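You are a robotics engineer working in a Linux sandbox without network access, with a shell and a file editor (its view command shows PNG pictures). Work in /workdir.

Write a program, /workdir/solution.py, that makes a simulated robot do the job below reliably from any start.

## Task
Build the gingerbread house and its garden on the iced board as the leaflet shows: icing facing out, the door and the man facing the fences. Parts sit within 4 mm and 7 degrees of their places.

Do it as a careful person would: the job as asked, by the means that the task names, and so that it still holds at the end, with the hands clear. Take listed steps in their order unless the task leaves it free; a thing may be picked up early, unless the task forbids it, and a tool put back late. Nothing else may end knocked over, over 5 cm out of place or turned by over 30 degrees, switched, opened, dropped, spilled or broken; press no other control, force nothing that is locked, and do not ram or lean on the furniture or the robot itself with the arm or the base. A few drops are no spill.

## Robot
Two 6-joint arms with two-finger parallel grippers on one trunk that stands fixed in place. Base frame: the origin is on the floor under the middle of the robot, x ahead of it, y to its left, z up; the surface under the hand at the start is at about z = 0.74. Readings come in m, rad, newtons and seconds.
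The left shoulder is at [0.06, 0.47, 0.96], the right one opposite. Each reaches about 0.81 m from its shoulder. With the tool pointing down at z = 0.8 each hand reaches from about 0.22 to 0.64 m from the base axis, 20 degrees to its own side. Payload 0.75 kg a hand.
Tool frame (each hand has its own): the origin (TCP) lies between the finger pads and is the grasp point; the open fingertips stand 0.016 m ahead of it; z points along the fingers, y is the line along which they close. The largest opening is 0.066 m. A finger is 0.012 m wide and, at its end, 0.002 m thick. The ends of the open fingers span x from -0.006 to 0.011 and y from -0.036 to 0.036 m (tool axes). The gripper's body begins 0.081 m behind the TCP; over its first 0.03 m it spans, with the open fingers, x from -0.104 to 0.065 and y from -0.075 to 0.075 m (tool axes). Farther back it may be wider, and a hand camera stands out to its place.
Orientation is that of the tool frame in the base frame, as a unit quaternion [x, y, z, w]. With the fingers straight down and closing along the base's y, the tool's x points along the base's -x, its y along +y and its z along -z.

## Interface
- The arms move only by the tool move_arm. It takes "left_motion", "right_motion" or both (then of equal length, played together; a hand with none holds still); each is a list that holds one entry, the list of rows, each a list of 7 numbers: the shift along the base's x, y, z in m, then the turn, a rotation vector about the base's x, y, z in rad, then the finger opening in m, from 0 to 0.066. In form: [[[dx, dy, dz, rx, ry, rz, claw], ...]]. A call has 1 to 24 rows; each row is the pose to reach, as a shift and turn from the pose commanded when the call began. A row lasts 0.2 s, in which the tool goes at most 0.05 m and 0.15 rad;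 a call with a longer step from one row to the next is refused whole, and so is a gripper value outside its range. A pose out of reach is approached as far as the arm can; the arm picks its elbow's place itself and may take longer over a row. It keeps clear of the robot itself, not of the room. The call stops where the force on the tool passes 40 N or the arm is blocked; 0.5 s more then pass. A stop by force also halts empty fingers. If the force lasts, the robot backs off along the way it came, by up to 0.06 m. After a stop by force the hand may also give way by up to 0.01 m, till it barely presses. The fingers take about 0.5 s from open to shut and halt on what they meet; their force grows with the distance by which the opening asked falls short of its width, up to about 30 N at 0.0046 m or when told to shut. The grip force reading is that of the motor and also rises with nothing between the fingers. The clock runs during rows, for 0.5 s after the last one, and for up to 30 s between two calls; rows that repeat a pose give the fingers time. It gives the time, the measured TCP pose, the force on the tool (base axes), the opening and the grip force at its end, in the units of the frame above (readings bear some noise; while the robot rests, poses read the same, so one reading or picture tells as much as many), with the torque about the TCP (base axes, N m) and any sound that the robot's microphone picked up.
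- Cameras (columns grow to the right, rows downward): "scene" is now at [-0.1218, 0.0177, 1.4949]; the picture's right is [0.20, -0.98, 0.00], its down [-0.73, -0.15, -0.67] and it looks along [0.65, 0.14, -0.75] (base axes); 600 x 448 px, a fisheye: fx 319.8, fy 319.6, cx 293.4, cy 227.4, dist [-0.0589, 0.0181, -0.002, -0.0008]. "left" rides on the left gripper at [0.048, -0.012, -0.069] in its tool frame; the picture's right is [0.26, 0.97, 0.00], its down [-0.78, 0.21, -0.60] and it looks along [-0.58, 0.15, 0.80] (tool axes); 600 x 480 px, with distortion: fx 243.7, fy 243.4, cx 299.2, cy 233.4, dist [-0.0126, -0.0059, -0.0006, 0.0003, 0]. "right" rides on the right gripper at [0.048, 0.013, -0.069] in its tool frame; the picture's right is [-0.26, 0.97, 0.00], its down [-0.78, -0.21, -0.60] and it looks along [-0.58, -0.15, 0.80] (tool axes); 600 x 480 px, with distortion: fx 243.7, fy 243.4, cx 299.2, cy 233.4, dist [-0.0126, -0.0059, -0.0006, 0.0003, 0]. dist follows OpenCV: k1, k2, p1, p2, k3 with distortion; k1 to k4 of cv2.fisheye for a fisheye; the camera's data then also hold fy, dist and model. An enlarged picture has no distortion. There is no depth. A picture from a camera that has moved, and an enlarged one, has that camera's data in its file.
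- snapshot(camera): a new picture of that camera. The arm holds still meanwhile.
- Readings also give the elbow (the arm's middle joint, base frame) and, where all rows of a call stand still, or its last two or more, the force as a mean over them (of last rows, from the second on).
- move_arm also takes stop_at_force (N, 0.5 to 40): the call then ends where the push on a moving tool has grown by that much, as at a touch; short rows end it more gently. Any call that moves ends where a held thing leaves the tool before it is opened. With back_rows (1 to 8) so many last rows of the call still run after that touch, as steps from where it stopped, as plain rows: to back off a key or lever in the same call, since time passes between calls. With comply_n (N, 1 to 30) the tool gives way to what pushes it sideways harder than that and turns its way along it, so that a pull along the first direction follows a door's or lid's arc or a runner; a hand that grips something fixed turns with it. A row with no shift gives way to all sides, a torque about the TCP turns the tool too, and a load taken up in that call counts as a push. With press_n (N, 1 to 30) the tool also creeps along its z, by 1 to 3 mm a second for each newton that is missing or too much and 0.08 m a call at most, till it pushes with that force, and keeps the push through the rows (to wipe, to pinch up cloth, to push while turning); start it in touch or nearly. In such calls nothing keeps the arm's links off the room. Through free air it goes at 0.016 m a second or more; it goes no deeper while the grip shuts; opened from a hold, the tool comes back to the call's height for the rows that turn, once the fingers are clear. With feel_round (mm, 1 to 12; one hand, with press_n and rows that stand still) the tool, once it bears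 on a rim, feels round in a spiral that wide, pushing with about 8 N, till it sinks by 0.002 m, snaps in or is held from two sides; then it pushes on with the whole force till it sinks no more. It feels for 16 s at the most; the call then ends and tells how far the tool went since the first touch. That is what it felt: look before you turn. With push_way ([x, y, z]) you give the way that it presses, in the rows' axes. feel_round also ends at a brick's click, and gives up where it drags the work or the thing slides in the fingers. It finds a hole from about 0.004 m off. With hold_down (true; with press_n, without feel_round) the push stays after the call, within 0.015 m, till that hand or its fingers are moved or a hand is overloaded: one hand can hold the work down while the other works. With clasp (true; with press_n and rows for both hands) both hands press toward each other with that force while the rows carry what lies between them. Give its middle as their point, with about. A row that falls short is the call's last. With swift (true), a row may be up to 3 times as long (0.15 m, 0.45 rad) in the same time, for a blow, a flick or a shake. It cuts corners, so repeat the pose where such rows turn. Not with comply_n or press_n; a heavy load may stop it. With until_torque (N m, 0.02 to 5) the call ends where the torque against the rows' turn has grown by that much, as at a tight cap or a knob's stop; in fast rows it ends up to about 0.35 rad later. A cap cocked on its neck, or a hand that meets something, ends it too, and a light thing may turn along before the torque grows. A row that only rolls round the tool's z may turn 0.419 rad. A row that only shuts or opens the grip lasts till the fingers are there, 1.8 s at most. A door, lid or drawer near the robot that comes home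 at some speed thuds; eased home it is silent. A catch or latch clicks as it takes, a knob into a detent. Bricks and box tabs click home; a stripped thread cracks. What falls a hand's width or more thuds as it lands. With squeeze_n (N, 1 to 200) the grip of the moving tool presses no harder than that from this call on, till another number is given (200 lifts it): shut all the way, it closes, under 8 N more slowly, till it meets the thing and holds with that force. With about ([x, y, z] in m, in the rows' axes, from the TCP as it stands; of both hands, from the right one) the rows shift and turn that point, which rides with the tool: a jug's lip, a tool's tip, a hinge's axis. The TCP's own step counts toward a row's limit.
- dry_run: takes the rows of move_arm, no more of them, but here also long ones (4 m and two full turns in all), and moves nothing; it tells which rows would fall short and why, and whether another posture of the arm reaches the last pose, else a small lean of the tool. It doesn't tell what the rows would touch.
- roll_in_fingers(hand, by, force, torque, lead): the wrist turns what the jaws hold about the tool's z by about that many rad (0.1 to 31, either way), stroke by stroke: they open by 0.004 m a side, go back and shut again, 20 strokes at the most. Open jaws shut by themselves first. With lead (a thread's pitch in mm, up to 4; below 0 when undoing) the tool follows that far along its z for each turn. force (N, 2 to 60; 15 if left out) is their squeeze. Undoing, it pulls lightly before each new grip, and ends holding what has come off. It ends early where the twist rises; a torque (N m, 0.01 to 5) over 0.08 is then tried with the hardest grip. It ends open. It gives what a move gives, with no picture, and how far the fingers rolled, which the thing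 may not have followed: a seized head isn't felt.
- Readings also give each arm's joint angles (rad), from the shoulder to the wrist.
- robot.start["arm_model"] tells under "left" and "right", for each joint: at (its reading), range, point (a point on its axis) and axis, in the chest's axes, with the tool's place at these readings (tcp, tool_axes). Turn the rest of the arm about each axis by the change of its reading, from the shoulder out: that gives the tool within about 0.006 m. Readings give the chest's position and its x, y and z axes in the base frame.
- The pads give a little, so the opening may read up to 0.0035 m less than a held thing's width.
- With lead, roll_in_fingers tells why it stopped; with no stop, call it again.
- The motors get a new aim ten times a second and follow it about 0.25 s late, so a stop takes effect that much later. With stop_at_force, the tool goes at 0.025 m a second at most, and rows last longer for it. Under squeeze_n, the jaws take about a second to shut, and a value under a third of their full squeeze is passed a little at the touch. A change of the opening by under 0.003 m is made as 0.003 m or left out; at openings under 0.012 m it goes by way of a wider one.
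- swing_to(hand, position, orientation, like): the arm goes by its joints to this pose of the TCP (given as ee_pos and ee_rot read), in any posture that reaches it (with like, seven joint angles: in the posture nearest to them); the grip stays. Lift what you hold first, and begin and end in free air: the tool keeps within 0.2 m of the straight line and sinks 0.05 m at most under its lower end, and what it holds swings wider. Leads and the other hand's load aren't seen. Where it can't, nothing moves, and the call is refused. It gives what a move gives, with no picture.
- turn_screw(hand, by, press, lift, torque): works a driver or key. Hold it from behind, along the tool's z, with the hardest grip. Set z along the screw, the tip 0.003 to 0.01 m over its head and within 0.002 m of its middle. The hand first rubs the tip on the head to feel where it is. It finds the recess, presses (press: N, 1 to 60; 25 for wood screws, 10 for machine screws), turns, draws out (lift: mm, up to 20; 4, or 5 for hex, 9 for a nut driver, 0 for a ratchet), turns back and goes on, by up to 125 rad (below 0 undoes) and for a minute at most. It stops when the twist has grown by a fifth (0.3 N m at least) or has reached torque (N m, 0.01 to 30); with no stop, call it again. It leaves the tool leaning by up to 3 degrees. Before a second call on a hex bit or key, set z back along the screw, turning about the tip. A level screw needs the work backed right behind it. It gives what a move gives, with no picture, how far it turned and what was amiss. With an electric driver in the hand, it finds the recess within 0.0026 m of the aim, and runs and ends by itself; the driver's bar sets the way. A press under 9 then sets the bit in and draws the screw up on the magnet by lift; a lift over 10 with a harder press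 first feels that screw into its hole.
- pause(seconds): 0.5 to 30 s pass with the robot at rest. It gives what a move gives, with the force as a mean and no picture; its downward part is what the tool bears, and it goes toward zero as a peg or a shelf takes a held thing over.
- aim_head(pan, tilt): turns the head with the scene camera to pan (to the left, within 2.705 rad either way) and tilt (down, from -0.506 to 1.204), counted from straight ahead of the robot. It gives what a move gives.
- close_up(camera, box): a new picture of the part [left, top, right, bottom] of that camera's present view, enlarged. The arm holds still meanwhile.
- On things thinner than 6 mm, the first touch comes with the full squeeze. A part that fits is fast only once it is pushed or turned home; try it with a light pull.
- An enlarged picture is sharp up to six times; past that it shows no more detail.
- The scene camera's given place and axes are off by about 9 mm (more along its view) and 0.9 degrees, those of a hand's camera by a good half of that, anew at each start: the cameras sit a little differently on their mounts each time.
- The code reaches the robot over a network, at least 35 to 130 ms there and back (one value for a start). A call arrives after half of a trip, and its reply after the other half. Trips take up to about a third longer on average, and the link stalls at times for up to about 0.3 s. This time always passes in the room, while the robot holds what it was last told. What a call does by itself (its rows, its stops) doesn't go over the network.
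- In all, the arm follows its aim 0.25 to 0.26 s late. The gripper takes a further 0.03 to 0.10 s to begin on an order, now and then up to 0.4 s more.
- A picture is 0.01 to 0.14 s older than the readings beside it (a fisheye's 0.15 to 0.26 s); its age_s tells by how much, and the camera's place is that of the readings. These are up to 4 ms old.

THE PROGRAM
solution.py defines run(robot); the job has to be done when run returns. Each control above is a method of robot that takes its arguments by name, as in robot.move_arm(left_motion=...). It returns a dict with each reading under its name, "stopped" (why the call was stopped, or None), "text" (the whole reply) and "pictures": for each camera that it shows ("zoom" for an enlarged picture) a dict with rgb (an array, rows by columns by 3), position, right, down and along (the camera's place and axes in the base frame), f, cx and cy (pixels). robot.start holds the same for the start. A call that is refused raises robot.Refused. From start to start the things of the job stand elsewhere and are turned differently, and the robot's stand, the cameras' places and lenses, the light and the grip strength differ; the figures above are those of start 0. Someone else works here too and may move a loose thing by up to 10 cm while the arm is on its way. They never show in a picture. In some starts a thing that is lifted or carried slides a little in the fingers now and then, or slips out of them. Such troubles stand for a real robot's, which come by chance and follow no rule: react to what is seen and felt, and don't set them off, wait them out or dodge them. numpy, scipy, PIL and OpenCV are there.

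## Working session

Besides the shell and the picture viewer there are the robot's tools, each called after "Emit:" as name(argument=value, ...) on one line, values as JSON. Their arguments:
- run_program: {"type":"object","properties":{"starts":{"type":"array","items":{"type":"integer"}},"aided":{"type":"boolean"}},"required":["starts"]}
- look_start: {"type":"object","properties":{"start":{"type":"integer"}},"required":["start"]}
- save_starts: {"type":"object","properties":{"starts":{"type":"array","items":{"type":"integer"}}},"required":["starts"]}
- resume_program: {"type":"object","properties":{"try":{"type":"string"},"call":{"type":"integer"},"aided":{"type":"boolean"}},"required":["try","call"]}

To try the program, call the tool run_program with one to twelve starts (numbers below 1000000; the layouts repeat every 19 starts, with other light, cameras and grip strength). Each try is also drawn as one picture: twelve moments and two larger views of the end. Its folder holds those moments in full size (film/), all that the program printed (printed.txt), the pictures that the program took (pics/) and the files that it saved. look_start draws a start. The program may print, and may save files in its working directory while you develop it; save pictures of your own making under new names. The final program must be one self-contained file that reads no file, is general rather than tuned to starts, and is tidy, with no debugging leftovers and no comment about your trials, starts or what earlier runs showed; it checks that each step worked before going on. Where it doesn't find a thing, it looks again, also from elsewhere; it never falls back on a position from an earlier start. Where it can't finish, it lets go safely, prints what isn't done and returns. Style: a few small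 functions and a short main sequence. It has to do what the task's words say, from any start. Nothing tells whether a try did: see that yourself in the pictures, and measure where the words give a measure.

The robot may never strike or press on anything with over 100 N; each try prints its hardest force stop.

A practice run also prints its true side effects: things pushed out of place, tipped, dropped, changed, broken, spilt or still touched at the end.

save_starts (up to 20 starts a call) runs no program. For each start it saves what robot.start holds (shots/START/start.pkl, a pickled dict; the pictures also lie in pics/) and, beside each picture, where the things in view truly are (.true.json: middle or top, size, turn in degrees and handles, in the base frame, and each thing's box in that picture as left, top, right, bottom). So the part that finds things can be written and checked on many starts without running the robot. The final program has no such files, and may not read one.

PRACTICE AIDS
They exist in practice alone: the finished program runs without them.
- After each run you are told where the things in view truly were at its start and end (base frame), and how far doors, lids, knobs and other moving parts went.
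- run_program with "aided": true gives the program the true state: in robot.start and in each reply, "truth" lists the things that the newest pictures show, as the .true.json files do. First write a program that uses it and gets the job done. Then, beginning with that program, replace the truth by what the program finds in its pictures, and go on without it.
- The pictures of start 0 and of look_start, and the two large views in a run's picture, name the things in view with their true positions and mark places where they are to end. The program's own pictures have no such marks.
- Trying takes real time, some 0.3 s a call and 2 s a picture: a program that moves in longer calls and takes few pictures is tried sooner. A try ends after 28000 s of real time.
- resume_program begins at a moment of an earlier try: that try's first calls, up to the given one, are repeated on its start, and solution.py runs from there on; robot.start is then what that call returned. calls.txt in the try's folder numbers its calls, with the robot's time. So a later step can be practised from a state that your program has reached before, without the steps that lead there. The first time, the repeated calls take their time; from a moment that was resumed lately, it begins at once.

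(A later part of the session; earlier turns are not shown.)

```bash
cd /workdir; cat src/c_eye.py src/e_world.py
```

```text
# ---------------------------------------------------------------- matching solids to a picture

GRAIN = 0.5 * MM  # the models are no finer than this, however near a camera comes
Match = namedtuple('Match', 'twist information pull share count size')


def tint(colours):
    """Hue and saturation in two numbers that hardly change with shade, and the brightness."""
    c = np.asarray(colours, np.float32) + np.float32(12)
    total = c[..., 0] + c[..., 1] + c[..., 2]
    return (c[..., 0] - c[..., 1]) / total, (c[..., 1] - c[..., 2]) / total, total


def alike(seen, colours):
    """How well colours match, from 0 to 1."""
    (a, b, light), (a0, b0, light0) = tint(seen), tint(colours)
    variance = np.maximum(0.06 ** 2, 0.27 ** 2 * (a0 ** 2 + b0 ** 2))
    return np.exp(-((a - a0) ** 2 + (b - b0) ** 2) / (2 * variance) - np.log(light / light0) ** 2 / (2 * 0.4 ** 2))


def tint_miss(seen, own, other):
    """How ill colours fit one side of an edge, where they may be mixed with some of the other side's."""
    (a, b, _), (a0, b0, _), (a1, b1, _) = tint(seen), tint(own[:, None]), tint((0.6 * own + 0.4 * other)[:, None])
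    da, db = a1 - a0, b1 - b0
    t = np.clip(((a - a0) * da + (b - b0) * db) / (da * da + db * db + 1e-6), -0.3, 1)
    return ((a - a0 - t * da) ** 2 + (b - b0 - t * db) ** 2) / (2 * 0.07 ** 2)


def without_stripes(colours):
    """Makes red count as white."""
    red = np.clip(colours @ np.float32([1, -3, 2]), 0, np.maximum(colours[..., 0] - colours[..., 1], 0))
    return colours + red[..., None] * np.float32([0, 1, 1])


def render(solids, eye, rays):
    """The depth, the shaded colour and the plain colour that solids (solid, pose) give along rays from the eye."""
    depth, shade, paint = np.full(len(rays), 9.0), np.ones(len(rays)), np.tile(np.array(WALL, float), (len(rays), 1))
    for solid, T in solids:
        d, normal, colour = solid.cast(apply(inv(T), eye), rays @ T[:3, :3])
        hit = d < depth
        depth[hit], shade[hit], paint[hit] = d[hit], 0.65 + 0.7 * (normal[hit] @ T[2, :3]).clip(-0.2, 0.5), colour[hit]
    return depth, shade[:, None] * paint, paint


class View:
    """An undistorted picture. T is the camera's pose; solids (owner: solid, pose) is what is expected in it."""

    def __init__(self, picture, camera):
        self.camera, self.T, self.solids = camera, camera.T, {}
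        self.f, self.c = picture['f'], np.array([picture['cx'], picture['cy']])
        self.image = picture['rgb'].astype(np.float32)
        self.size = np.array(self.image.shape[1::-1])
        self.blurred, self.gain = {}, np.ones(3)

    def grid(self, step):
        return np.stack(np.meshgrid(*(np.arange(0.0, n, step) for n in self.size)), -1)

    def project(self, points):
        return points[..., :2] / np.maximum(points[..., 2:], 1e-3) * self.f + self.c

    def rays(self, pixels):
        return np.concatenate([(pixels - self.c) / self.f, np.ones((*pixels.shape[:-1], 1))], -1) @ self.T[:3, :3].T

    def ground(self, pixels, height=0.0):
        """The points at this height over the table that show at these pixels."""
        rays = self.rays(pixels)
        return self.T[:3, 3] + rays * (TABLE + height - self.T[2, 3]) / np.minimum(rays[..., 2:], -0.05)

    def read(self, pixels, blur):
        """The picture's colours at these pixels, free of the camera's colour cast."""
        if blur not in self.blurred:
            self.blurred[blur] = cv2.GaussianBlur(self.image, (0, 0), blur)
        found = cv2.remap(self.blurred[blur], pixels.astype(np.float32), None, cv2.INTER_LINEAR,
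                          borderMode=cv2.BORDER_REPLICATE)
        return found / self.gain.astype(np.float32)

    def expect(self, pixels):
        layers = render(self.solids.values(), self.T[:3, 3], self.rays(pixels.reshape(-1, 2)))
        return [layer.reshape(pixels.shape[:-1] + layer.shape[1:]) for layer in layers]

    def balance(self):
        """Finds the camera's brightness and colour cast from the things that fill this and its earlier pictures."""
        pixels = self.grid(16)
        (depth, colour, _), seen = self.expect(pixels), self.read(pixels, 1.5) * self.gain
        ratio = np.log((seen + 1) / (colour + 1))[(depth < 9) & (colour.max(-1) > 70) & (seen.max(-1) > 55)]
        if len(ratio) > 50:
            self.camera.gains.append(np.exp(np.median(ratio - ratio[:, 1:2], 0) + np.median(ratio[:, 1])))
        self.gain = np.median(self.camera.gains[-9:], 0)


class Outline:
    """Marks on the edges that a thing shows at the pose T: their pixels and normals, the colours on both sides,
    and how they move with a twist of the thing, in the camera's frame (drift) and in the picture (flow)."""

    def __init__(self, view, thing, T, most):
        self.view, self.kind = view, thing.kind
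        solid = view.solids[thing][0]
        view.solids[thing] = solid, T
        local = inv(view.T) @ T
        ends = solid.lines(inv(local)[:3, 3])
        a, b = (apply(local, solid.corners[ends[:, k]]) for k in (0, 1))
        length = norm(b - a) * view.f / np.maximum(np.minimum(a[:, 2], b[:, 2]), 0.05)
        total = np.cumsum(length)
        run = np.arange(1, total[-1], max(3.0, total[-1] / 6000))
        edge = np.searchsorted(total, run)
        points = b[edge] + ((total[edge] - run) / length[edge])[:, None] * (a - b)[edge]
        pixels = view.project(points)
        normals = unit(view.project(points + 1e-3 * (b - a)[edge]) - pixels)[:, ::-1] * (1, -1)
        normals *= np.maximum(1, GRAIN * view.f / points[:, 2:].clip(0.05))
        keep = np.flatnonzero((points[:, 2] > 0.02) & np.all((pixels > 4) & (pixels < view.size - 5), 1))
        keep = keep[::len(keep) // (4 * most) + 1]
        keep = keep[view.expect(pixels[keep])[0] > points[keep, 2] - 0.4 * MM]
        across = np.array([[-1], [1]]) * normals[keep, None]
        depths, sides, paints = view.expect(pixels[keep, None] + 0.8 * across)
        crowded = norm(view.expect(pixels[keep, None] + 2.2 * across)[2] - paints).max(1) > 35
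        if len(keep):  # where the background isn't as expected, it is taken as it is seen
            seen = view.read(pixels[keep, None] + 5 * across, 1.5)
            strange = (depths > points[keep, 2:] + 15 * MM) & (np.maximum(alike(seen, sides), alike(seen, sides[:, ::-1])) < 0.3)
            sides[strange] = paints[strange] = seen[strange]
        pale = (np.ptp(paints, axis=2) < 30).all(1) & (paints.min((1, 2)) > 100) & (self.kind in LOLLIES)
        strong = np.flatnonzero(((norm(sides[:, 1] - sides[:, 0]) > 35) | pale) & ~crowded)
        strong = strong[np.linspace(0, len(strong) - 1, min(most, len(strong))).astype(int)]
        self.pixels, self.normals, self.sides = pixels[keep[strong]], normals[keep[strong]], sides[strong]
        self.pale = pale[strong, None]  # a white stick may show lighter or darker than a pale ground
        self.trust = np.where(norm(paints[strong, 1] - paints[strong, 0]) > 35, 1, 0.3)  # shade alone is a poor guide
        self.span = norm(self.normals) * points[keep[strong], 2] / view.f
        self.points = apply(inv(local), points[keep[strong]])
        self.move(T)

    def move(self, T):
        local = inv(self.view.T) @ T
        self.seen = p = apply(local, self.points)
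        self.pixels = self.view.project(p)
        shift = np.broadcast_to(local[:3, :3], (len(p), 3, 3))
        self.drift = np.concatenate([shift, np.cross(self.points[:, None], shift)], 2)
        self.flow = (self.drift[:, :2] - p[:, :2, None] / p[:, 2:, None] * self.drift[:, 2:]) * self.view.f / p[:, 2:, None]

    def likeness(self, pixels, blur):
        """For each mark (rows) at each of its trial pixels (columns): the step in colour, and its worth from 0 to 1."""
        seen = [self.view.read(pixels + s * (1.0 + blur) * self.normals[:, None], blur) for s in (-1, 1)]
        if self.kind is CANDY:
            seen = [without_stripes(colours) for colours in seen]
        wanted = (self.sides[:, 1] - self.sides[:, 0]).astype(np.float32)
        step = ((seen[1] - seen[0]) @ unit(wanted).astype(np.float32)[:, :, None])[..., 0]
        if self.pale.any():
            step = np.where(self.pale, norm(seen[1] - seen[0]), step)
        miss = sum(tint_miss(seen[k], self.sides[:, k], self.sides[:, 1 - k]) for k in (0, 1)) if self.kind else 0
        return step, np.clip(step / np.where(self.pale, 35, 0.45 * norm(wanted)[:, None]), 0, 1) * np.exp(-miss)

    def edges(self, reach):
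        """Each mark's three likeliest edges along its normal: their offsets, in lengths of the normal, and their worth."""
        t = np.arange(-reach - 1, reach + 2.0)
        step, worth = self.likeness(self.pixels[:, None] + t[:, None] * self.normals[:, None], 0.6)
        left, mid, right = step[:, :-2], step[:, 1:-1], step[:, 2:]
        worth = np.where((mid > left) & (mid >= right) & (mid > 9), worth[:, 1:-1], 0)
        offsets = t[1:-1] + np.clip(0.5 * (left - right) / np.minimum(left - 2 * mid + right, -1e-6), -0.5, 0.5)
        order = np.argsort(-worth, axis=1)[:, :3]
        return np.take_along_axis(offsets, order, 1), np.take_along_axis(worth, order, 1)


def rough_fit(outline, prior):
    """Slides an outline over the picture as far as the prior allows, coarse to fine; returns the best twist."""
    root = np.linalg.cholesky(prior)
    _, sizes, modes = np.linalg.svd((outline.flow @ root).reshape(-1, 6) / np.sqrt(len(outline.flow)), full_matrices=False)
    moves = (outline.drift @ root @ modes.T).transpose(0, 2, 1).astype(np.float32)

    def value_of(trials, blur):
        pixels = outline.view.project(outline.seen[:, None].astype(np.float32) + trials.astype(np.float32) @ moves)
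        return outline.trust @ outline.likeness(pixels, blur)[1] * (1 - 0.012 * (trials ** 2).sum(1))

    def search(start, free, reach, blur):
        steps = [np.arange(-(n := int(min(reach, 3.3 * s) / (1.3 * blur))), n + 1) * 1.3 * blur / s if k in free else [0]
                 for k, s in enumerate(sizes + 1e-9)]
        trials = start + np.array(list(itertools.product(*steps)))
        trials = trials[norm(trials) < max(3.6, norm(start) + 0.5)]
        return trials, np.concatenate([value_of(batch, blur) for batch in np.array_split(trials, len(trials) // 2000 + 1)])

    coarse = int(np.clip(sizes[0] / 5, 1, 8))
    trials, worth = search(np.zeros(6), (0, 1, 2) if sizes[2] > 1.5 * coarse else (0, 1), 30 * coarse, coarse)
    rivals = []
    while len(rivals) < 4 and (worth.max() > 0 or not rivals):
        best = trials[worth.argmax()] if rivals else np.zeros(6)
        worth[norm((trials - best) * sizes) < 3 * coarse] = 0
        for blur in sorted({coarse, (coarse + 1) // 2, (coarse + 3) // 4, 1}, reverse=True):
            for free in (0, 1, 2), (3, 4, 5), (0, 1, 2):
                near, value = search(best, free, 4 * blur, blur)
                best = near[value.argmax()]
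        rivals.append((value.max(), tuple(best)))
    return root @ modes.T @ max(rivals)[1]


def fit(view, thing, T, prior):
    """Fits a thing to the picture, from the pose T on. The match holds the twist from there, the information about
    it and its pull, the share of the marks that were found, their number, and the outline's size in pixels.
    A seventh unknown is how far the blur shifts all edges toward their darker sides."""
    outline, stiffness = Outline(view, thing, T, 160), block_diag(inv(prior), 1 / 0.6 ** 2)
    x = rough = np.r_[rough_fit(outline, prior) if len(outline.points) >= 15 else np.zeros(6), 0]
    for reach, widths in (8, (4, 3, 2, 1.5)), (4, (1.5, 1, 0.8)), (3, (0.8, 0.7)):
        if reach > 3:
            outline = Outline(view, thing, T @ nudge(x[:6]), 450)
        if len(outline.points) < 15:
            return Match(x[:6], np.zeros((6, 6)), np.zeros(6), 0.0, len(outline.points), 0.0)
        outline.move(T @ nudge(x[:6]))
        lengths, darker = norm(outline.normals)[:, None], np.tanh((outline.sides[:, 0] - outline.sides[:, 1]).sum(1) / 150)
        J = np.c_[np.einsum('ij,ijk->ik', outline.normals / lengths, outline.flow), darker] / lengths
        offsets, worth = outline.edges(reach)
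        offsets, change = offsets - x[6] * J[:, 6:], np.zeros(7)
        say = outline.trust / np.maximum(1, outline.trust.sum() * (1 / 70 + (0.3 * GRAIN / outline.span) ** 2))
        for width in np.repeat(widths, 2):
            miss = offsets - (J @ change)[:, None]
            weight = worth / (1 + (miss / width) ** 2) ** 2
            pick = np.arange(len(J)), weight.argmax(1)
            weighted = J.T * weight[pick] * say / max(1, width) ** 2
            information = weighted @ J
            change = np.linalg.solve(information + stiffness, weighted @ offsets[pick] - stiffness @ (x - rough))
        pull = weighted @ offsets[pick] + information @ x
        x = np.r_[twist_of(nudge(x[:6]) @ nudge(change[:6])), x[6] + change[6]]
    drop = np.c_[np.eye(6), -information[:6, 6] / (information + stiffness)[6, 6]]
    found = (np.abs(miss[pick]) < 1.3) & (worth[pick] > 0.15)
    return Match(x[:6], drop @ information[:, :6], drop @ pull, np.average(found, weights=outline.trust), len(found),
                 norm(outline.pixels.std(0)))


class Search:
    """Seeks a group of solids (solid, pose within the group) among the colours that nothing known explains."""

    def __init__(self, view, group, step):
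        self.view, self.group, self.step, pixels = view, group, step, view.grid(step)
        self.radius = max(solid.radius for solid, _ in group)
        self.palette = 0.9 * np.unique(np.vstack([solid.colours for solid, _ in group]), axis=0)
        self.depth, expected, _ = view.expect(pixels)
        seen, leaflets = view.read(pixels, 0.4 * step), [item for item in view.solids.values() if item[0] is LEAFLET.look]
        printed = render(leaflets, view.T[:3, 3], view.rays(pixels).reshape(-1, 3))[0].reshape(self.depth.shape)
        usual = np.where(printed <= self.depth.clip(max=8), 1, alike(seen, expected))
        if any(solid is CANDY.look for solid, _ in group):
            seen = without_stripes(seen)
        self.gains = alike(seen[..., None, :], self.palette) - usual[..., None]

    def cells(self, points):
        """The rows and columns of the grid in which points show, and whether they do."""
        local = apply(inv(self.view.T), points)
        index = (self.view.project(local) / self.step).round().astype(int)
        inside = index.clip(0, np.array(self.depth.shape[::-1]) - 1)
        u, v = inside[..., 0], inside[..., 1]
        return v, u, (u == index[..., 0]) & (v == index[..., 1]) & (self.depth[v, u] > local[..., 2] - 25 * MM)

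    def explains(self, T, shifts, n):
        """How much the group explains at the pose T with each of these shifts: in all, and of what shows of it.
        It is sampled by n x n rays."""
        eye, middle = self.view.T[:3, 3], apply(T @ self.group[0][1], self.group[0][0].centre)
        across = np.linspace(-1.1, 1.1, n) * self.radius
        offsets = np.stack(np.meshgrid(across, across), -1).reshape(-1, 2) @ axes(middle - eye, self.view.T[:3, 1])[:, :2].T
        rays = middle - eye + offsets
        depth, colour, _ = render([(solid, T @ local) for solid, local in self.group], eye, rays)
        v, u, shown = self.cells((eye + rays * depth[:, None])[depth < 9] + shifts[:, None])
        gain = (self.gains[v, u, alike(colour[depth < 9, None], self.palette).argmax(1)] * shown).sum(1)
        return gain, gain / (shown.sum(1) + 3)

    def spots(self, rests, table):
        """The likeliest spots for the group, of those on the table."""
        spots = table_spots(table, self.radius / 6)
        v, u, shown = self.cells(spots + self.group[0][0].centre[2].clip(0.008, 0.012) * Z)
        blur = 0.4 * self.radius * self.view.f / norm(spots.mean(0) - self.view.T[:3, 3]) / self.step
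        hints = [cv2.GaussianBlur(gain.clip(0.2), (0, 0), blur)[v, u] * shown for gain in self.gains.transpose(2, 0, 1)]
        spots = spots[np.unique([np.argsort(-hint)[:500] for hint in hints])]
        middle = spots.mean(0)
        gain = np.max([self.explains(pose(middle) @ S @ rest, spots - middle, 26)[0] for S in SPINS for rest in rests[:3]], 0)
        while gain.max() > 2:
            yield (spot := spots[gain.argmax()])
            gain[norm(spots - spot) < 0.8 * self.radius] = 0

    def poses(self, spot, rests):
        """The likeliest poses of the group near a spot."""
        def best(poses, reach, n):
            shifts = np.stack(np.meshgrid(*[np.linspace(-reach, reach, n) * self.radius] * 2, [0]), -1).reshape(-1, 3)
            found = [(T, *self.explains(T, shifts, 40)) for T in poses]
            return sorted(((gain[k] * lowness(self.group[0][0], T), share[k], pose(shifts[k]) @ T)
                           for T, gain, share in found for k in [gain.argmax()]), key=lambda item: -item[0])

        fine = []
        for *_, T in best([pose(spot) @ S @ rest for S in SPINS for rest in rests], 0.6, 13)[:5]:
            pivot = pose(apply(T, self.group[0][0].centre))
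            fine.append(best(pivot @ turn(2, np.arange(-9, 10, 3) * DEG) @ inv(pivot) @ T, 0.12, 9)[0])
        fine.sort(key=lambda item: -item[0])
        return [T for gain, share, T in fine[:3] if gain > 0.8 * fine[0][0] and share > 0.22]


def lowness(solid, T):
    """A weight that favours the lower of two poses that look the same."""
    return np.exp(-8 * (apply(T, solid.centre)[2] - TABLE))


def table_spots(table, spacing, margin=0.0):
    """A grid of spots on the table's top that lie `margin` inside its edge."""
    grid = [np.arange(table.low[0, k] + 0.3 * spacing, table.high[0, k], spacing) for k in (0, 1)]
    spots, sides = np.stack(np.meshgrid(*grid, [TABLE]), -1).reshape(-1, 3), table.planes[np.abs(table.planes[:, 2]) < 0.5]
    return spots[(spots @ sides[:, :3].T + sides[:, 3]).max(1) < -margin]


# ---------------------------------------------------------------- looking and finding

GROUND = Solid([(box(100, 1300, -1100, 1100, 700, TABLE / MM - 1), CLOTH)])
WINDOW_SIZE = spread(5, 6)  # how far off a pose may be that was found by its colours


class World:
    def __init__(self, robot):
        self.robot, self.belief, self.table = robot, Belief(), GROUND
        self.arms = Arm(robot, self.belief, 'left', 1), Arm(robot, self.belief, 'right', -1)
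        self.scene = Frame(self.belief)
        self.scene.name, self.scene.gains, self.lenses = 'scene', [np.ones(3)], robot.start['pictures']
        self.things = []
        self.board, self.leaflet = self.add(BOARD), self.add(LEAFLET)
        self.stands = [self.add(kind) for kind in STANDS]
        for stand in self.stands:
            for kind, local in STANDS[stand.kind]:
                lay(self.add(kind), stand, local, 0.4)
        self.loose = [self.add(kind) for kind in LOOSE]

    def add(self, kind):
        self.things.append(Frame(self.belief, kind=kind))
        return self.things[-1]

    def present(self):
        """The things whose places are known."""
        return [thing for thing in self.things if thing.known and (thing.parent is None or thing.parent.known)]

    def carried_by(self, thing):
        return [other for other in self.things if other.parent is thing and other.known]

    def holder(self, part):
        return next((arm for arm in self.arms if arm.load is part), None)

    def other(self, arm):
        return self.arms[arm is self.arms[0]]

    def obstacles(self, *but, arms=()):
        things = [(thing.kind.core, thing.T) for thing in self.present() if thing not in but]
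        return [(GROUND, HERE), (TRUNK, HERE), *things, *(body for arm in arms for body in arm.bodies(arm.q, arm.gap))]

    def stage(self, view):
        """Tells a view where its camera and all things are believed to be."""
        view.T, view.solids = view.camera.T, {thing: (thing.kind.look, thing.T) for thing in self.present()}
        view.solids.update(table=(self.table, HERE), trunk=(TRUNK, HERE))
        for arm in self.arms:
            bodies = arm.bodies(arm.q, arm.gap)
            view.solids.update({(arm, k): body for k, body in enumerate(bodies[:1] if view.camera is arm.camera else bodies)})
            view.solids[arm.hand] = fingers(round(arm.gap), 1), arm.hand.T

    def picture(self, camera, points, margin=0.0):
        """A view that is enlarged on these points and `margin` metres around them."""
        lens = self.lenses[camera.name]
        size, p = np.array(lens['rgb'].shape[1::-1]), apply(inv(camera.T), points)
        angle = np.arctan2(norm(p[:, :2]), p[:, 2]).clip(max=1.25)
        radius = angle * (1 + lens['dist'][0] * angle ** 2) if lens.get('model') == 'fisheye' else np.tan(angle)
        pixels = unit(p[:, :2]) * radius[:, None] * lens['f'] + (lens['cx'], lens['cy'])
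        rim = 6 + margin * lens['f'] / norm(p).mean()
        low, high = (pixels.min(0) - rim).clip(0, size), (pixels.max(0) + rim).clip(0, size)
        half = ((high - low) / 2).clip(max(45, (high - low).max() / 4, 0.11 * lens['f'] / norm(p).mean()), size / 2)
        middle = ((low + high) / 2).clip(half, size - half)
        reply = self.robot.close_up(camera=camera.name, box=[int(v) for v in (*(middle - half), *(middle + half))])
        view = View(reply['pictures']['zoom'], camera)
        self.stage(view)
        view.balance()
        return view


def corners(*things):
    return np.vstack([apply(thing.T, thing.kind.core.corners) for thing in things])


def middle_of(thing):
    return apply(thing.T, thing.kind.core.centre)


def upright(thing, T):
    """The frame at the middle of a thing at T that has the base's axes, as seen from the thing."""
    return pose(thing.kind.core.corners.mean(0), T[:3, :3].T)


def lay(part, support, local, doubt):
    """Notes that a part now rests on a support, or on the table."""
    middle = upright(part, support.T @ local if support else local)
    part.put(support, local, spread(doubt, 1.5 * doubt, middle), spread(3.5 * doubt, 4.5 * doubt, middle))


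def evidence(doubt, information, pull):
    """How well a prior of this covariance explains a measurement, as a logarithm."""
    mix = np.eye(6) + information @ doubt
    return (pull @ doubt @ np.linalg.solve(mix, pull) - np.linalg.slogdet(mix)[1]) / 2


def search_room(world, view, thing, window):
    """The covariance of the twist over which a thing is sought in a view."""
    prior = world.belief.between(view.camera, thing)[1] + thing.slack + spread(0.3, 0.2)
    return prior if window is None else inv(inv(prior) + inv(window))


def measure(world, view, thing, window=None):
    """Matches a thing to a view and learns from it. Tells whether it is there, or None if it can't show."""
    for last in False, True:
        world.stage(view)
        match = fit(view, thing, thing.T, search_room(world, view, thing, window))
        if match.count < 30 or match.share < 0.5:
            return None if match.count < 60 else False
        centre = view.solids[thing][0].centre
        sight = apply(inv(thing.T), view.T[:3, 3]) - centre
        bias = spread((0.05, 0.05, 0.15 * norm(sight) / match.size / MM), 0.1, pose(centre, axes(sight, (0.3, 0.9, 0.1))))
        if thing.kind and thing.kind.round:
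            bias += spread(0, (0, 0, 1000))
        soften = inv(np.eye(6) + match.information @ bias)
        information, pull = soften @ match.information, soften @ match.pull
        H, doubt = world.belief.between(view.camera, thing)
        if evidence(doubt + thing.slack, information, pull) > evidence(doubt, information, pull) + 2:
            world.belief.P[thing.index, thing.index] += thing.slack
        last = last or (norm(apply(nudge(match.twist), centre) - centre) < 3 * MM and norm(match.twist[3:]) < 2 * DEG)
        world.belief.update(H, information, pull, last)
        if last:
            return True


def look(world, camera, *things, around=()):
    """Takes a picture of the last of these things and measures them all. Tells of each whether it is there."""
    doubt = world.belief.between(camera, things[-1])[1]
    margin = 12 * MM + 2 * np.sqrt(np.trace(doubt[:3, :3]))
    view = world.picture(camera, np.vstack([corners(things[-1]), *around]), margin)
    return [measure(world, view, thing) for thing in things]


def try_poses(world, view, thing, poses, put):
    """Puts a thing at the one of these poses that matches the view best; tells whether it is there."""
    def share(T):
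        put(thing, T)
        world.stage(view)
        return fit(view, thing, thing.T, search_room(world, view, thing, WINDOW_SIZE)).share * lowness(thing.kind.core, thing.T)

    put(thing, max(poses, key=share) if len(poses) > 1 else poses[0])
    return bool(measure(world, view, thing, WINDOW_SIZE))


def put_loose(thing, T):
    doubt = ((80, 80, 0.3), (0.1, 0.1, 20)) if thing.kind.steady else ((80, 80, 4), (12, 12, 20))
    thing.put(None, T, spread(*doubt, upright(thing, T)), spread((3, 3, 0), (0, 0, 3), upright(thing, T)))


def raised(world, view, thing, T):
    """The pose that looks like T from the camera and doesn't lie within another thing."""
    sight = unit(view.T[:3, 3] - apply(T, thing.kind.core.centre))
    poses = np.array([pose(sight * step * MM) @ T for step in range(0, 60, 3)])
    return T if thing.kind.steady else poses[np.argmax(clearance(thing.kind.core, poses, world.obstacles(thing)[2:], MM) > -2 * MM)]


def is_double(world, view, thing):
    """Tells whether a thing was matched to the picture of a known thing of its kind."""
    sight = unit(middle_of(thing) - view.T[:3, 3])
    return any(norm(np.cross(sight, middle_of(other) - view.T[:3, 3])) < 12 * MM
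               for other in world.present() if other.kind is thing.kind and other is not thing)


def seek(world, wide, thing, tries=3):
    """Seeks a lost thing, with what it carries, in a wide view and in close-ups of the likeliest spots."""
    members = [thing, *world.carried_by(thing)]
    group = [(member.kind.look, HERE if member is thing else member.local) for member in members]
    thing.known = False
    world.stage(wide)
    search = Search(wide, group, 2)
    for spot in itertools.islice(search.spots(thing.kind.rests, world.table), tries):
        view = world.picture(wide.camera, spot[None], 1.5 * search.radius)
        poses = [raised(world, view, thing, T) for T in Search(view, group, 3).poses(spot, thing.kind.rests)]
        thing.known = bool(poses) and try_poses(world, view, thing, poses, put_loose) and not is_double(world, view, thing)
        if thing.known:
            return True
    return False


def overview(world):
    """A view of the whole table from the head; the table's outline is taken from it."""
    view = world.picture(world.scene, np.array([(0.22, y, TABLE) for y in (-0.72, 0, 0.72)] + [(0.85, 0, 1.1)]))
    pixels = view.grid(2)
    ground, seen = view.ground(pixels), view.read(pixels, 1.5) * view.gain
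    middle = seen[(np.abs(ground[..., :2] - (0.55, 0)) < (0.25, 0.55)).all(-1)]
    blueness = np.log((middle[:, 2] + 20) / (middle[:, 0] + 20))
    view.gain = np.median(middle[blueness > np.quantile(blueness, 0.6)], 0) / CLOTH
    world.scene.gains = [view.gain] * 9
    cloth = (alike(seen / view.gain, CLOTH) > 0.6) & (tint(seen / view.gain)[2] > 250)
    _, labels, sizes, _ = cv2.connectedComponentsWithStats(cv2.erode(cloth.astype(np.uint8), np.ones((3, 3))))
    top = ground[np.isin(labels, np.flatnonzero(sizes[:, 4] > 0.1 * sizes[1:, 4].max())[1:]), :2] / MM
    outline = cv2.approxPolyDP(cv2.convexHull(top.astype(np.float32)), 8, True)[:, 0]
    world.table = Solid([([(x, y, TABLE / MM - z) for x, y in outline for z in (0, 25)], CLOTH)])
    return view
```

```bash
cd /workdir; cat src/d_arm.py src/f_plan.py
```

```text
# ---------------------------------------------------------------- what the robot believes

class Belief:
    """A Kalman filter over the errors of all frames."""

    def __init__(self):
        self.frames, self.P = [], np.zeros((0, 0))

    def between(self, camera, thing):
        """How the errors twist a thing as the camera sees it, and that twist's covariance."""
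        H = adjoint(inv(thing.T)) @ (thing.jacobian() - camera.jacobian())
        return H, H @ self.P @ H.T

    def update(self, H, information, pull, final):
        gain = self.P @ H.T @ inv(np.eye(6) + information @ H @ self.P @ H.T)
        for frame in self.frames:
            frame.correct(gain[frame.index] @ pull)
        if final:
            self.P = self.P - gain @ information @ H @ self.P
            self.P = (self.P + self.P.T) / 2


class Frame:
    """A pose that is estimated in its parent's frame. doubt is the covariance of its error, a twist in its own
    axes; slack is that of what may happen to it unseen."""

    def __init__(self, belief, parent=None, local=HERE, doubt=0, kind=None):
        self.belief, self.kind, self.index = belief, kind, slice(len(belief.P), len(belief.P) + 6)
        belief.frames.append(self)
        belief.P = np.pad(belief.P, (0, 6))
        self.put(parent, local, doubt)
        self.known = kind is None

    def put(self, parent, local, doubt, slack=0):
        self.parent, self.local, self.slack, self.known = parent, local, slack, True
        self.belief.P[self.index] = self.belief.P[:, self.index] = 0
        self.belief.P[self.index, self.index] = doubt

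    @property
    def T(self):
        return self.parent.T @ self.local if self.parent else self.local

    def twists(self):
        return adjoint(self.T)

    def jacobian(self):
        J = self.parent.jacobian() if self.parent else np.zeros((6, len(self.belief.P)))
        J[:, self.index] = self.twists()
        return J

    def correct(self, change):
        self.local = self.local @ nudge(change)

    def fade(self, keep, doubt):
        """Forgets a part of the error that was found, which is new each time."""
        P = self.belief.P
        P[self.index] *= keep
        P[:, self.index] *= keep
        P[self.index, self.index] += (1 - keep ** 2) * doubt
        self.local = nudge(keep * twist_of(self.local))


# ---------------------------------------------------------------- the arms

AXES = 2, 1, 1, 2, 1, 2
LINKS = at(), at(), at(60, 0, 300), at(z=300), at(), at()
WRIST = at(z=199.7)
MASSES = ((0.79, 1, at(20, 0, 200)), (0.32, 2, at(z=105)), (0.41, 2, at(z=250)), (0.115, 4, at(z=47)), (0.75, 5, at(-12, 0, 100)))
LOWER, UPPER = np.array([-3, -1.7, 0.5, -2.6, 0.25, -2.95]), np.array([3, 1.2, 2.8, 2.6, 2.1, 2.95])
LEVERS = np.array([0.7, 0.7, 0.5, 0.25, 0.25, 0.15])  # about how far each joint moves the hand, a radian
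PLAY = np.array([0.13, 0.24, 0.15, 0.08, 0.13, 0.12]) * DEG  # how far friction lets an unloaded joint trail its aim
DROOP = np.array([0, 0.146, 0.126, 0.65, 0.32, 0.66]) * DEG  # how far each joint yields, a newton metre
WOBBLE = spread(0.8, 0.45, at(z=-150))  # the part of the hand's error that changes with the posture
WIDE, SQUEEZE = 66, 5  # mm and N; a harder grip dents the biscuits


def camera_pose(picture):
    return pose(picture['position'], axes(picture['along'], picture['down']))


def strain(q):
    """How near joint angles are to their limits; infinite beyond them."""
    room = np.minimum(q - LOWER, UPPER - q)
    return np.where((room > 0).all(-1), 2 * (np.clip(1 - room / 0.5, 0, 1) ** 2).sum(-1), np.inf)


class Arm(Frame):
    """The tool's frame as the joint angles q give it; its errors are those of the joints' readings."""

    def __init__(self, robot, belief, name, side):
        base = Frame(belief, None, HERE, spread(3, (0.3, 0.3, 0.4), at(450, 0, 800)))
        super().__init__(belief, base, HERE, np.diag(np.array([1.5, 0.7, 0.7, 3, 2, 4]) * DEG) ** 2)
        self.robot, self.name, self.side, self.offsets, self.way = robot, name, side, np.zeros(6), np.zeros(6)
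        self.shoulder, self.signs = at(60, 470 * side, 960), np.array([-side, 1, 1, -side, 1, -side])
        self.note(robot.start)
        self.hand = Frame(belief, self, HERE, WOBBLE)
        self.camera = Frame(belief, self.hand, inv(self.local) @ camera_pose(robot.start['pictures'][name]), spread((3.5, 3.5, 5.5), 0.5))
        self.camera.name, self.camera.gains = name, [np.ones(3)]
        self.palm, self.lens = palm(side)
        self.aim, self.claw, self.load = self.rest(self.q)[0], min(self.gap, WIDE), None
        self.home = self.angles(pose((0.22, 0.62 * side, 1.08), axes(-Z, Y)))

    def chain(self, q):
        """The frames of the six joints and of the tool."""
        frames = [self.shoulder]
        for k in range(6):
            frames.append(frames[-1] @ LINKS[k] @ turn(AXES[k], self.signs[k] * q[..., k]))
        return frames[1:] + [frames[-1] @ WRIST]

    def angles(self, T):
        """The joint angles that put the tool at T; not numbers where it is out of reach."""
        x, y, z = np.moveaxis((inv(self.shoulder) @ T @ inv(WRIST))[..., :3, 3], -1, 0)
        upper, fore, kink = np.hypot(0.06, 0.3), 0.3, np.arctan2(0.06, 0.3)
        cosine = (x * x + y * y + z * z - upper ** 2 - fore ** 2) / (2 * upper * fore)
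        bend, heading = np.arccos(np.where(np.abs(cosine) <= 1, cosine, np.nan)), np.arctan2(y, x)
        lean = np.arctan2(np.hypot(x, y), z) - np.arctan2(fore * np.sin(bend), upper + fore * np.cos(bend))
        M = turn(1, -lean - bend) @ turn(2, -heading) @ T
        return self.signs * np.stack([heading, lean - kink, bend + kink, np.arctan2(M[..., 1, 2], M[..., 0, 2]),
                                      np.arccos(M[..., 2, 2].clip(-1, 1)), np.arctan2(M[..., 2, 1], -M[..., 2, 0])], -1)

    def solve(self, T):
        """The readings of the joints with which the hand is truly at T."""
        return self.angles(inv(self.parent.T) @ T @ inv(self.hand.local)) - self.offsets

    def true_chain(self, q):
        return [self.parent.T @ T for T in self.chain(q + self.offsets)]

    def pivots(self, frames):
        """A point on each joint's axis, and that axis."""
        return np.array([T[:3, 3] for T in frames[:6]]), np.array([s * T[:3, k] for T, k, s in zip(frames, AXES, self.signs)])

    def twists(self):
        points, ways = self.pivots(self.true_chain(self.q))
        return np.vstack([np.cross(points, ways).T, ways.T])

    def correct(self, change):
        self.offsets = self.offsets + change
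        self.local = self.chain(self.q + self.offsets)[-1]

    def rest(self, q):
        """The aim with which their weight alone would leave the joints at q, and how far friction lets them trail it."""
        frames = self.chain(q)
        points, ways = self.pivots(frames)
        droop = DROOP * sum((np.cross((frames[k] @ centre)[:3, 3] - points, -9.81 * mass * Z) * ways).sum(1) * (np.arange(6) <= k)
                            for mass, k, centre in MASSES)
        return q - droop, PLAY + 0.5 * np.abs(droop)

    def bodies(self, q, gap):
        """The arm's solids with their poses at these joint angles; the fingers come first."""
        frames = self.true_chain(q)
        hand = frames[6] @ self.hand.local
        return [(fingers(round(gap)), hand), (self.lens, hand), (self.palm, hand), (FOREARM, frames[2]), (UPPER_ARM, frames[1])]

    def note(self, reply):
        read = pose(reply[self.name + '_ee_pos'], Rotation.from_quat(reply[self.name + '_ee_rot']).as_matrix())
        joints = np.delete(reply[self.name + '_joint angles'], 2)
        q = self.angles(read)
        self.q, self.gap = q if np.abs(q - joints).max() < 0.05 else joints, reply[self.name + '_finger_gap'] / MM
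        self.correct(0)

    def play(self, aims, touching, **options):
        """Sends rows that aim at these joint angles. In free air, where the joints stop tells what they truly aim at."""
        before, start = self.q, self.chain(self.aim)[-1]
        rows = [[*map(float, step_between(start, T)), float(self.claw * MM)] for T in self.chain(aims)[-1]]
        reply = self.robot.move_arm(**{self.name + '_motion': [rows]}, **options)
        self.note(reply)
        (free, play), moved, self.aim = self.rest(self.q), self.q - before, aims[-1]
        self.hand.fade(np.exp(-(np.abs(moved) @ LEVERS / 0.4) ** 2), WOBBLE)
        if reply['stopped']:
            self.aim = free
            raise Trouble(f'the {self.name} arm stopped: {reply["stopped"]}')
        if not touching:
            seen = np.where(np.abs(moved) > 1 * DEG, free + play * np.sign(self.way), np.clip(self.aim, free - play, free + play))
            self.aim = self.aim + 0.3 * np.clip(seen - self.aim, -0.7 * DEG, 0.7 * DEG)

    def drive(self, path, pause, touching=False):
        """Goes through these joint angles, one a row, aiming past them by what friction and weight take away.
        The first rows only take up the joints' play."""
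        steps, aims = np.diff([self.q, *path], axis=0), []
        for q, step in zip([self.q] * pause + list(path), [steps[0]] * pause + list(steps)):
            free, play = self.rest(q)
            self.way = np.where(np.abs(step) * LEVERS * len(path) > 0.25 * MM, np.sign(step), self.way)
            aims.append(free + play * self.way)
        for chunk in np.array_split(aims, (len(aims) + 23) // 24):
            self.play(chunk, touching or len(aims) > 24)

    def sweep(self, goal):
        """Moves by the joints, slowing down toward the end."""
        path = np.linspace(self.q, goal, 200)
        tool = self.chain(path)[-1]
        rows = np.cumsum([max(norm(s[:3]) / 0.034, norm(s[3:]) / 0.11) for s in map(step_between, tool, tool[1:])])
        n = int(rows[-1] + 0.8) + 1
        shares = np.cumsum([*[1] * (n - 1), 0.3])
        self.drive(path[1:][np.searchsorted(rows, shares / shares[-1] * rows[-1]).clip(max=198)], 1)

    def glide(self, T, pace, touching=False):
        """Moves the hand in a straight line, by `pace` mm a row."""
        start = self.hand.T
        step = step_between(start, T)
        n = int(max(norm(step[:3]), 0.2 * norm(step[3:])) / (pace * MM)) + 1
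        path = self.solve(np.array([blend(start, T, k / n) for k in range(1, n + 1)]))
        if not np.abs(np.diff([self.q, *path], axis=0)).max() < 0.5 or path[:, 2].min() < 0.4:
            raise Trouble(f'the {self.name} arm can\'t reach')
        self.drive(path, 2, touching)

    def settle(self, T, frame, within, tries=3):
        """Glides to T through free air, and corrects till the hand misses it by no more than `within`:
        mm along the axes of the frame, and degrees."""
        def miss():
            error = twist_of(inv(frame) @ self.hand.T @ inv(T) @ frame)
            return np.abs(np.r_[error[:3] / MM, norm(error[3:]) / DEG] / within).max()

        for _ in range(tries):
            if miss() > 1:
                self.glide(T, 6)
        if miss() > 3:
            raise Trouble(f'something holds the {self.name} hand back')

    def grip(self, gap):
        self.claw = gap
        self.play(self.aim[None], True, squeeze_n=SQUEEZE)


# ---------------------------------------------------------------- planning

BACK = at(z=-60)  # from a grip to where the open hand hovers before it
HAND_OVER, STOP_OVER = 5, 4  # what these cost, in the measure of strain
Grips = namedtuple('Grips', 'poses pinches gaps costs swaps')


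def opening(pinch):
    return min(WIDE, round(pinch.width) + 9)


def pads(pinch):
    """Where a pinch's point lies in the tool's frame."""
    return at(finger_middle(TIP - pinch.depth), 0, TIP - pinch.depth)


@functools.cache
def grips_of(kind):
    """The hand's poses on a part, with their pinches, openings and costs, and the cost of a hand-over between any two."""
    poses, pinches = [], []
    for pinch in kind.pinches:
        frames = [pose(np.array(pinch.point) * MM, axes(np.cross(pinch.axis, Y if pinch.axis[1] ** 2 < 0.4 else X), s * pinch.axis))
                  for s in ((1,) if kind.round else (1, -1))]
        for lean in (0, 5, -5) if kind in (DOOR, WINDOW) and pinch.axis is Y and pinch.point[2] > 50 else (0,):
            hands = np.vstack([T @ turn(1, np.arange(0, 360, 7.5 if kind.round else 15) * DEG) @ turn(0, lean * DEG) @ inv(pads(pinch)) for T in frames])
            free = clearance(palm(1)[0], hands, [(kind.core, HERE)], 9 * MM) > 8 * MM
            for back, need in (0, 1), (15, 1), (35, 1), (60, 10):
                free &= clearance(fingers(opening(pinch)), hands @ at(z=-back), [(kind.core, HERE)], 11 * MM) > need * MM
            poses.append(hands[free])
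            pinches += [pinch._replace(cost=pinch.cost + 0.6 * abs(lean))] * free.sum()
    poses = np.vstack(poses)
    swaps = np.min([swap_costs(S @ poses, poses) for S in kind.turns[::len(kind.turns) // 5 + 1]], 0)
    return Grips(poses, pinches, np.array([*map(opening, pinches)]), np.array([pinch.cost for pinch in pinches]), swaps)


def swap_costs(given, taken):
    """The cost of a hand-over between any two of these poses of the hands, judged by a few balls along each hand."""
    balls = np.array([(3, 10, 7), (2, -6, 12), (0, -30, 20), (0, -58, 26), (0, -110, 60), (50, -88, 22), (-85, -118, 42)]) * MM
    a, b = (apply(poses, np.insert(balls[:, :2], 1, 0, axis=1)) for poses in (given, taken))
    room = functools.reduce(np.minimum, (cdist(a[:, i], b[:, j]) - balls[i, 2] - balls[j, 2]
                                         for i, j in itertools.product(range(len(balls)), repeat=2)))
    return np.where(room > 5 * MM, HAND_OVER + 2 * np.clip(1 - room / (20 * MM), 0, 1), np.inf)


def room_of(arm, q, gap, obstacles, within, load=None):
    """How near the arm comes to the obstacles at each of these joint angles; its bulky parts need 6 mm more."""
    (claws, hands), *bulk = arm.bodies(q, gap)
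    room = clearance(claws, hands, obstacles, within)
    if load:
        room = clearance(load.kind.core, hands @ load.local, obstacles, within, room)
    for solid, poses in bulk[:3]:
        room = clearance(solid, poses, obstacles, within + 6 * MM, room + 6 * MM) - 6 * MM
    return room


def stance_costs(arm, way, gaps, obstacles):
    """The cost of gripping or letting go at each of the hand's poses way[0], with the hover behind it and the way from it."""
    hands = way[0]
    stops = [hands, hands @ BACK, way[-1], hands @ at(z=-25), *way[1:-1]]
    q = arm.solve(np.array(stops))
    costs = np.where(np.abs(q - q[0]).max((0, 2)) < 1.2, strain(q).max(0), np.inf)
    for gap in np.unique(gaps):
        worst = np.full(len(hands), np.inf)
        for k, need in enumerate([1, 6, 4] + [1] * (len(stops) - 3)):
            live = np.flatnonzero((gaps == gap) & np.isfinite(costs) & (worst > 0))
            worst[live] = np.minimum(worst[live], room_of(arm, q[k, live], gap, obstacles, (need + 7) * MM) / MM - need)
        costs += np.where(worst > 0, 3 * np.clip(1 - worst / 7, 0, 1) ** 2, np.inf)
    return costs


def grip_costs(world, part, way, arm, poses, gaps):
    """For each grip (columns) and each of the part's turns (rows): the cost of an arm's using it along the part's way."""
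    hands = way[:, None, None] @ part.kind.turns[:, None] @ poses
    costs = stance_costs(arm, hands.reshape(len(way), -1, 4, 4), np.tile(gaps, hands.shape[1]), world.obstacles(part))
    return costs.reshape(hands.shape[1:3])


def bearers(world, place):
    """The gables, if the place hangs on them."""
    on_house = place.kind in (SIDE, ROOF, CANDY) and abs(place.local[1, 3] - 35 * MM) < MM
    return [part for part in world.carried_by(world.board) if part.kind in (DOOR, WINDOW)] if on_house else []


def footing(world, place):
    """The frame in which a place is given: the board's, but a place between the gables follows them as they lean."""
    gables, shift = bearers(world, place), 0
    if len(gables) == 2:
        height = 60 * MM if place.kind is SIDE else 90 * MM
        shift = np.clip(np.mean([apply(part.local, height * Z)[1] for part in gables]) - 35 * MM, -2.5 * MM, 2.5 * MM)
    return world.board.T @ pose(shift * Y)


def free_places(world, part):
    """Places where a part can be put down for a while: the board's front yard for a roof, and spots on the table."""
    yard = clearance(ROOF.core, (world.board.T @ YARD.local)[None], world.obstacles(part, world.board), 0.01)
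    yield [YARD] if part.kind is ROOF and yard > 4 * MM else []
    reach = part.kind.core.radius
    spots = np.array([pose(spot) for spot in table_spots(world.table, 0.03, 0.7 * reach + 0.01)])
    disc = Solid([(lathe(0, 0, [(reach / MM, 2), (reach / MM, 30)], 12), CLOTH)])
    spots = spots[clearance(disc, spots, world.obstacles(part)[1:], 0.02) > 10 * MM]
    ease = [np.abs(norm(spots[:, :2, 3] - arm.shoulder[:2, 3]) - 0.42) for arm in world.arms]
    best = {cost.argmin() for cost in (*ease, np.maximum(*ease))} if len(spots) else ()
    yield [straight(part.kind, inv(world.board.T) @ spots[k] @ S @ part.kind.rests[0], 5) for k in best for S in SPINS[:12:3]]


def costs_to_go(world, part, goals, stops):
    """For each arm and grip: what it costs to get the part from there to one of the goals. Also the stops, each
    with the cost of going on from it."""
    def stances(place):
        way = footing(world, place) @ place.way
        return np.array([grip_costs(world, part, way, arm, grips.poses, grips.gaps).min(0) for arm in world.arms])

    grips = grips_of(part.kind)
    final, between = np.min([stances(goal) + goal.cost for goal in goals], 0), [stances(stop) for stop in stops]
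    value = final + grips.costs
    for _ in range(2):
        stops = [stop._replace(cost=STOP_OVER + (costs + value).min()) for stop, costs in zip(stops, between)]
        handed = (grips.swaps + value[::-1, None]).min(2)
        value = grips.costs + np.min([final, handed, *(costs + stop.cost for costs, stop in zip(between, stops))], 0)
    return value, stops


def meeting(world, part, giver, grip):
    """The giver's joint angles for handing the part to the other arm in this grip, or None."""
    taker, grips = world.other(giver), grips_of(part.kind)
    given, best = inv(part.local), (np.inf, None)
    obstacles = world.obstacles(part)
    for S in part.kind.turns[::len(part.kind.turns) // 12 + 1]:
        taken = S @ grips.poses[grip]
        hands = np.array([part.local @ taken @ at(z=-back) for back in (0, 20, 40, 60)])
        own = [(solid, HERE) for solid in (fingers(opening(giver.pinch)), giver.lens, giver.palm)]
        if min(clearance(solid, hands, own, 0.01).min() for solid in (fingers(grips.gaps[grip]), taker.lens, taker.palm)) < 3 * MM:
            continue
        across = given[:3, 2] - taken[:3, 2]
        frame = pose(part.kind.core.centre, axes(across, given[:3, 2] + taken[:3, 2] + 0.1 * given[:3, 0]))
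        poses = np.array([pose((x, y, z), axes(-giver.side * Y + tilt * X, X)) @ R @ inv(frame) for R in SPINS[::2]
                          for x in (0.33, 0.41) for y in (-0.06, 0, 0.06) for z in (0.93, 0.98, 1.04) for tilt in (0, 0.4, -0.4)])
        q = [arm.solve(poses @ T) for arm, T in ((giver, given), (giver, given @ BACK), (taker, taken), (taker, taken @ BACK))]
        costs = sum(map(strain, q)) + 12 * (poses @ frame)[:, 2, 3] + 0.3 * np.abs(q[0] - giver.q) @ LEVERS
        costs[~(np.maximum(np.abs(q[0] - q[1]), np.abs(q[2] - q[3])).max(1) < 1)] = np.inf
        for k in np.argsort(costs)[:60]:
            if costs[k] < best[0] and all(room_of(arm, angles[k, None], 30, obstacles, 0.03, part if angles is q[0] else None) > 0.025
                                          for arm, angles in zip((giver, giver, taker, taker), q)):
                best = costs[k], (q[0][k], taken)
    return best[1]


def route(world, arm, goal):
    """Joint angles by which an arm gets to the goal. It keeps the clearer of all things, the farther it is from both ends."""
    obstacles, ends = world.obstacles(arm.load, arms=[world.other(arm)]), np.array([arm.q, goal])
    gap = arm.gap if arm.load else max(arm.gap, arm.claw)
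    spare = room_of(arm, ends, gap, obstacles, 0.03, arm.load)

    def free(q):
        need = (np.minimum(0.7 * spare, spare - MM) + 0.1 * np.abs(q[:, None] - ends) @ LEVERS).min(1).clip(max=0.022)
        return room_of(arm, q, gap, obstacles, 0.025, arm.load) >= need

    chance, hands = np.random.default_rng(0), arm.true_chain(ends)[-1]
    nodes = [arm.home, *arm.solve(hands @ BACK), *arm.solve(at(z=60) @ hands), *arm.solve(at(z=120) @ hands)]
    nodes += [end + (0, -up, out * up, 0, 0, 0) for end in (*ends, ends.mean(0)) for up in (0.1, 0.2, 0.35, 0.6) for out in (0, 0.7)]
    for count in 0, 15, 100:
        nodes += [chance.normal(end, (0.3, 0.3, 0.3, 0.3, 0.3, 0.2)) - (0, 0.2, 0, 0, 0, 0) for end in (*ends, ends.mean(0)) for _ in range(count)]
        q = np.array([node for node in nodes if np.isfinite(strain(node))])
        q = np.vstack([ends, q[free(q)]])
        lengths, passed = np.abs(q[:, None] - q) @ LEVERS + 0.1, set()
        for _ in range(150):
            before, path = dijkstra(lengths, indices=1, return_predecessors=True)[1], [0]
            while path[-1] >= 0:
                path.append(before[path[-1]])
            if len(path) == 2:
                break
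            for a, b in itertools.pairwise(path[:-1]):
                if (a, b) not in passed and not free(np.linspace(q[a], q[b], int(lengths[a, b] / 0.02))).all():
                    lengths[a, b] = lengths[b, a] = np.inf
                    break
                passed.add((a, b))
            else:
                return q[path[1:-1]]
    raise Trouble(f'no way for the {arm.name} arm')


def travel(world, arm, goal):
    if np.abs(goal - arm.q) @ LEVERS > 0.004:
        for q in route(world, arm, goal):
            arm.sweep(q)


def park(world, *arms):
    for arm in arms:
        if np.abs(arm.q - arm.home).max() > 0.1:
            travel(world, arm, arm.home)


def viewpoints(world, arm, target, distance, room, slopes=(45, 62, 80)):
    """Joint angles from which an arm's camera sees a point past the fingertips, the easiest first."""
    sights = [turn(2, heading) @ turn(1, (90 + slope) * DEG) @ S for heading in np.arange(0, 360, 30) * DEG
              for slope in slopes for S in SPINS[::4]]
    q = arm.solve(pose(target) @ np.array(sights) @ at(z=-distance / MM) @ turn(0, -18 * DEG) @ inv(arm.camera.local))
    q = q[strain(q) < 1.5]
    q = q[room_of(arm, q, WIDE, world.obstacles(arm.load, arms=[world.other(arm)]), room + MM, arm.load) > room]
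    return q[np.argsort(strain(q) + 0.3 * np.abs(q - arm.q) @ LEVERS)]
```

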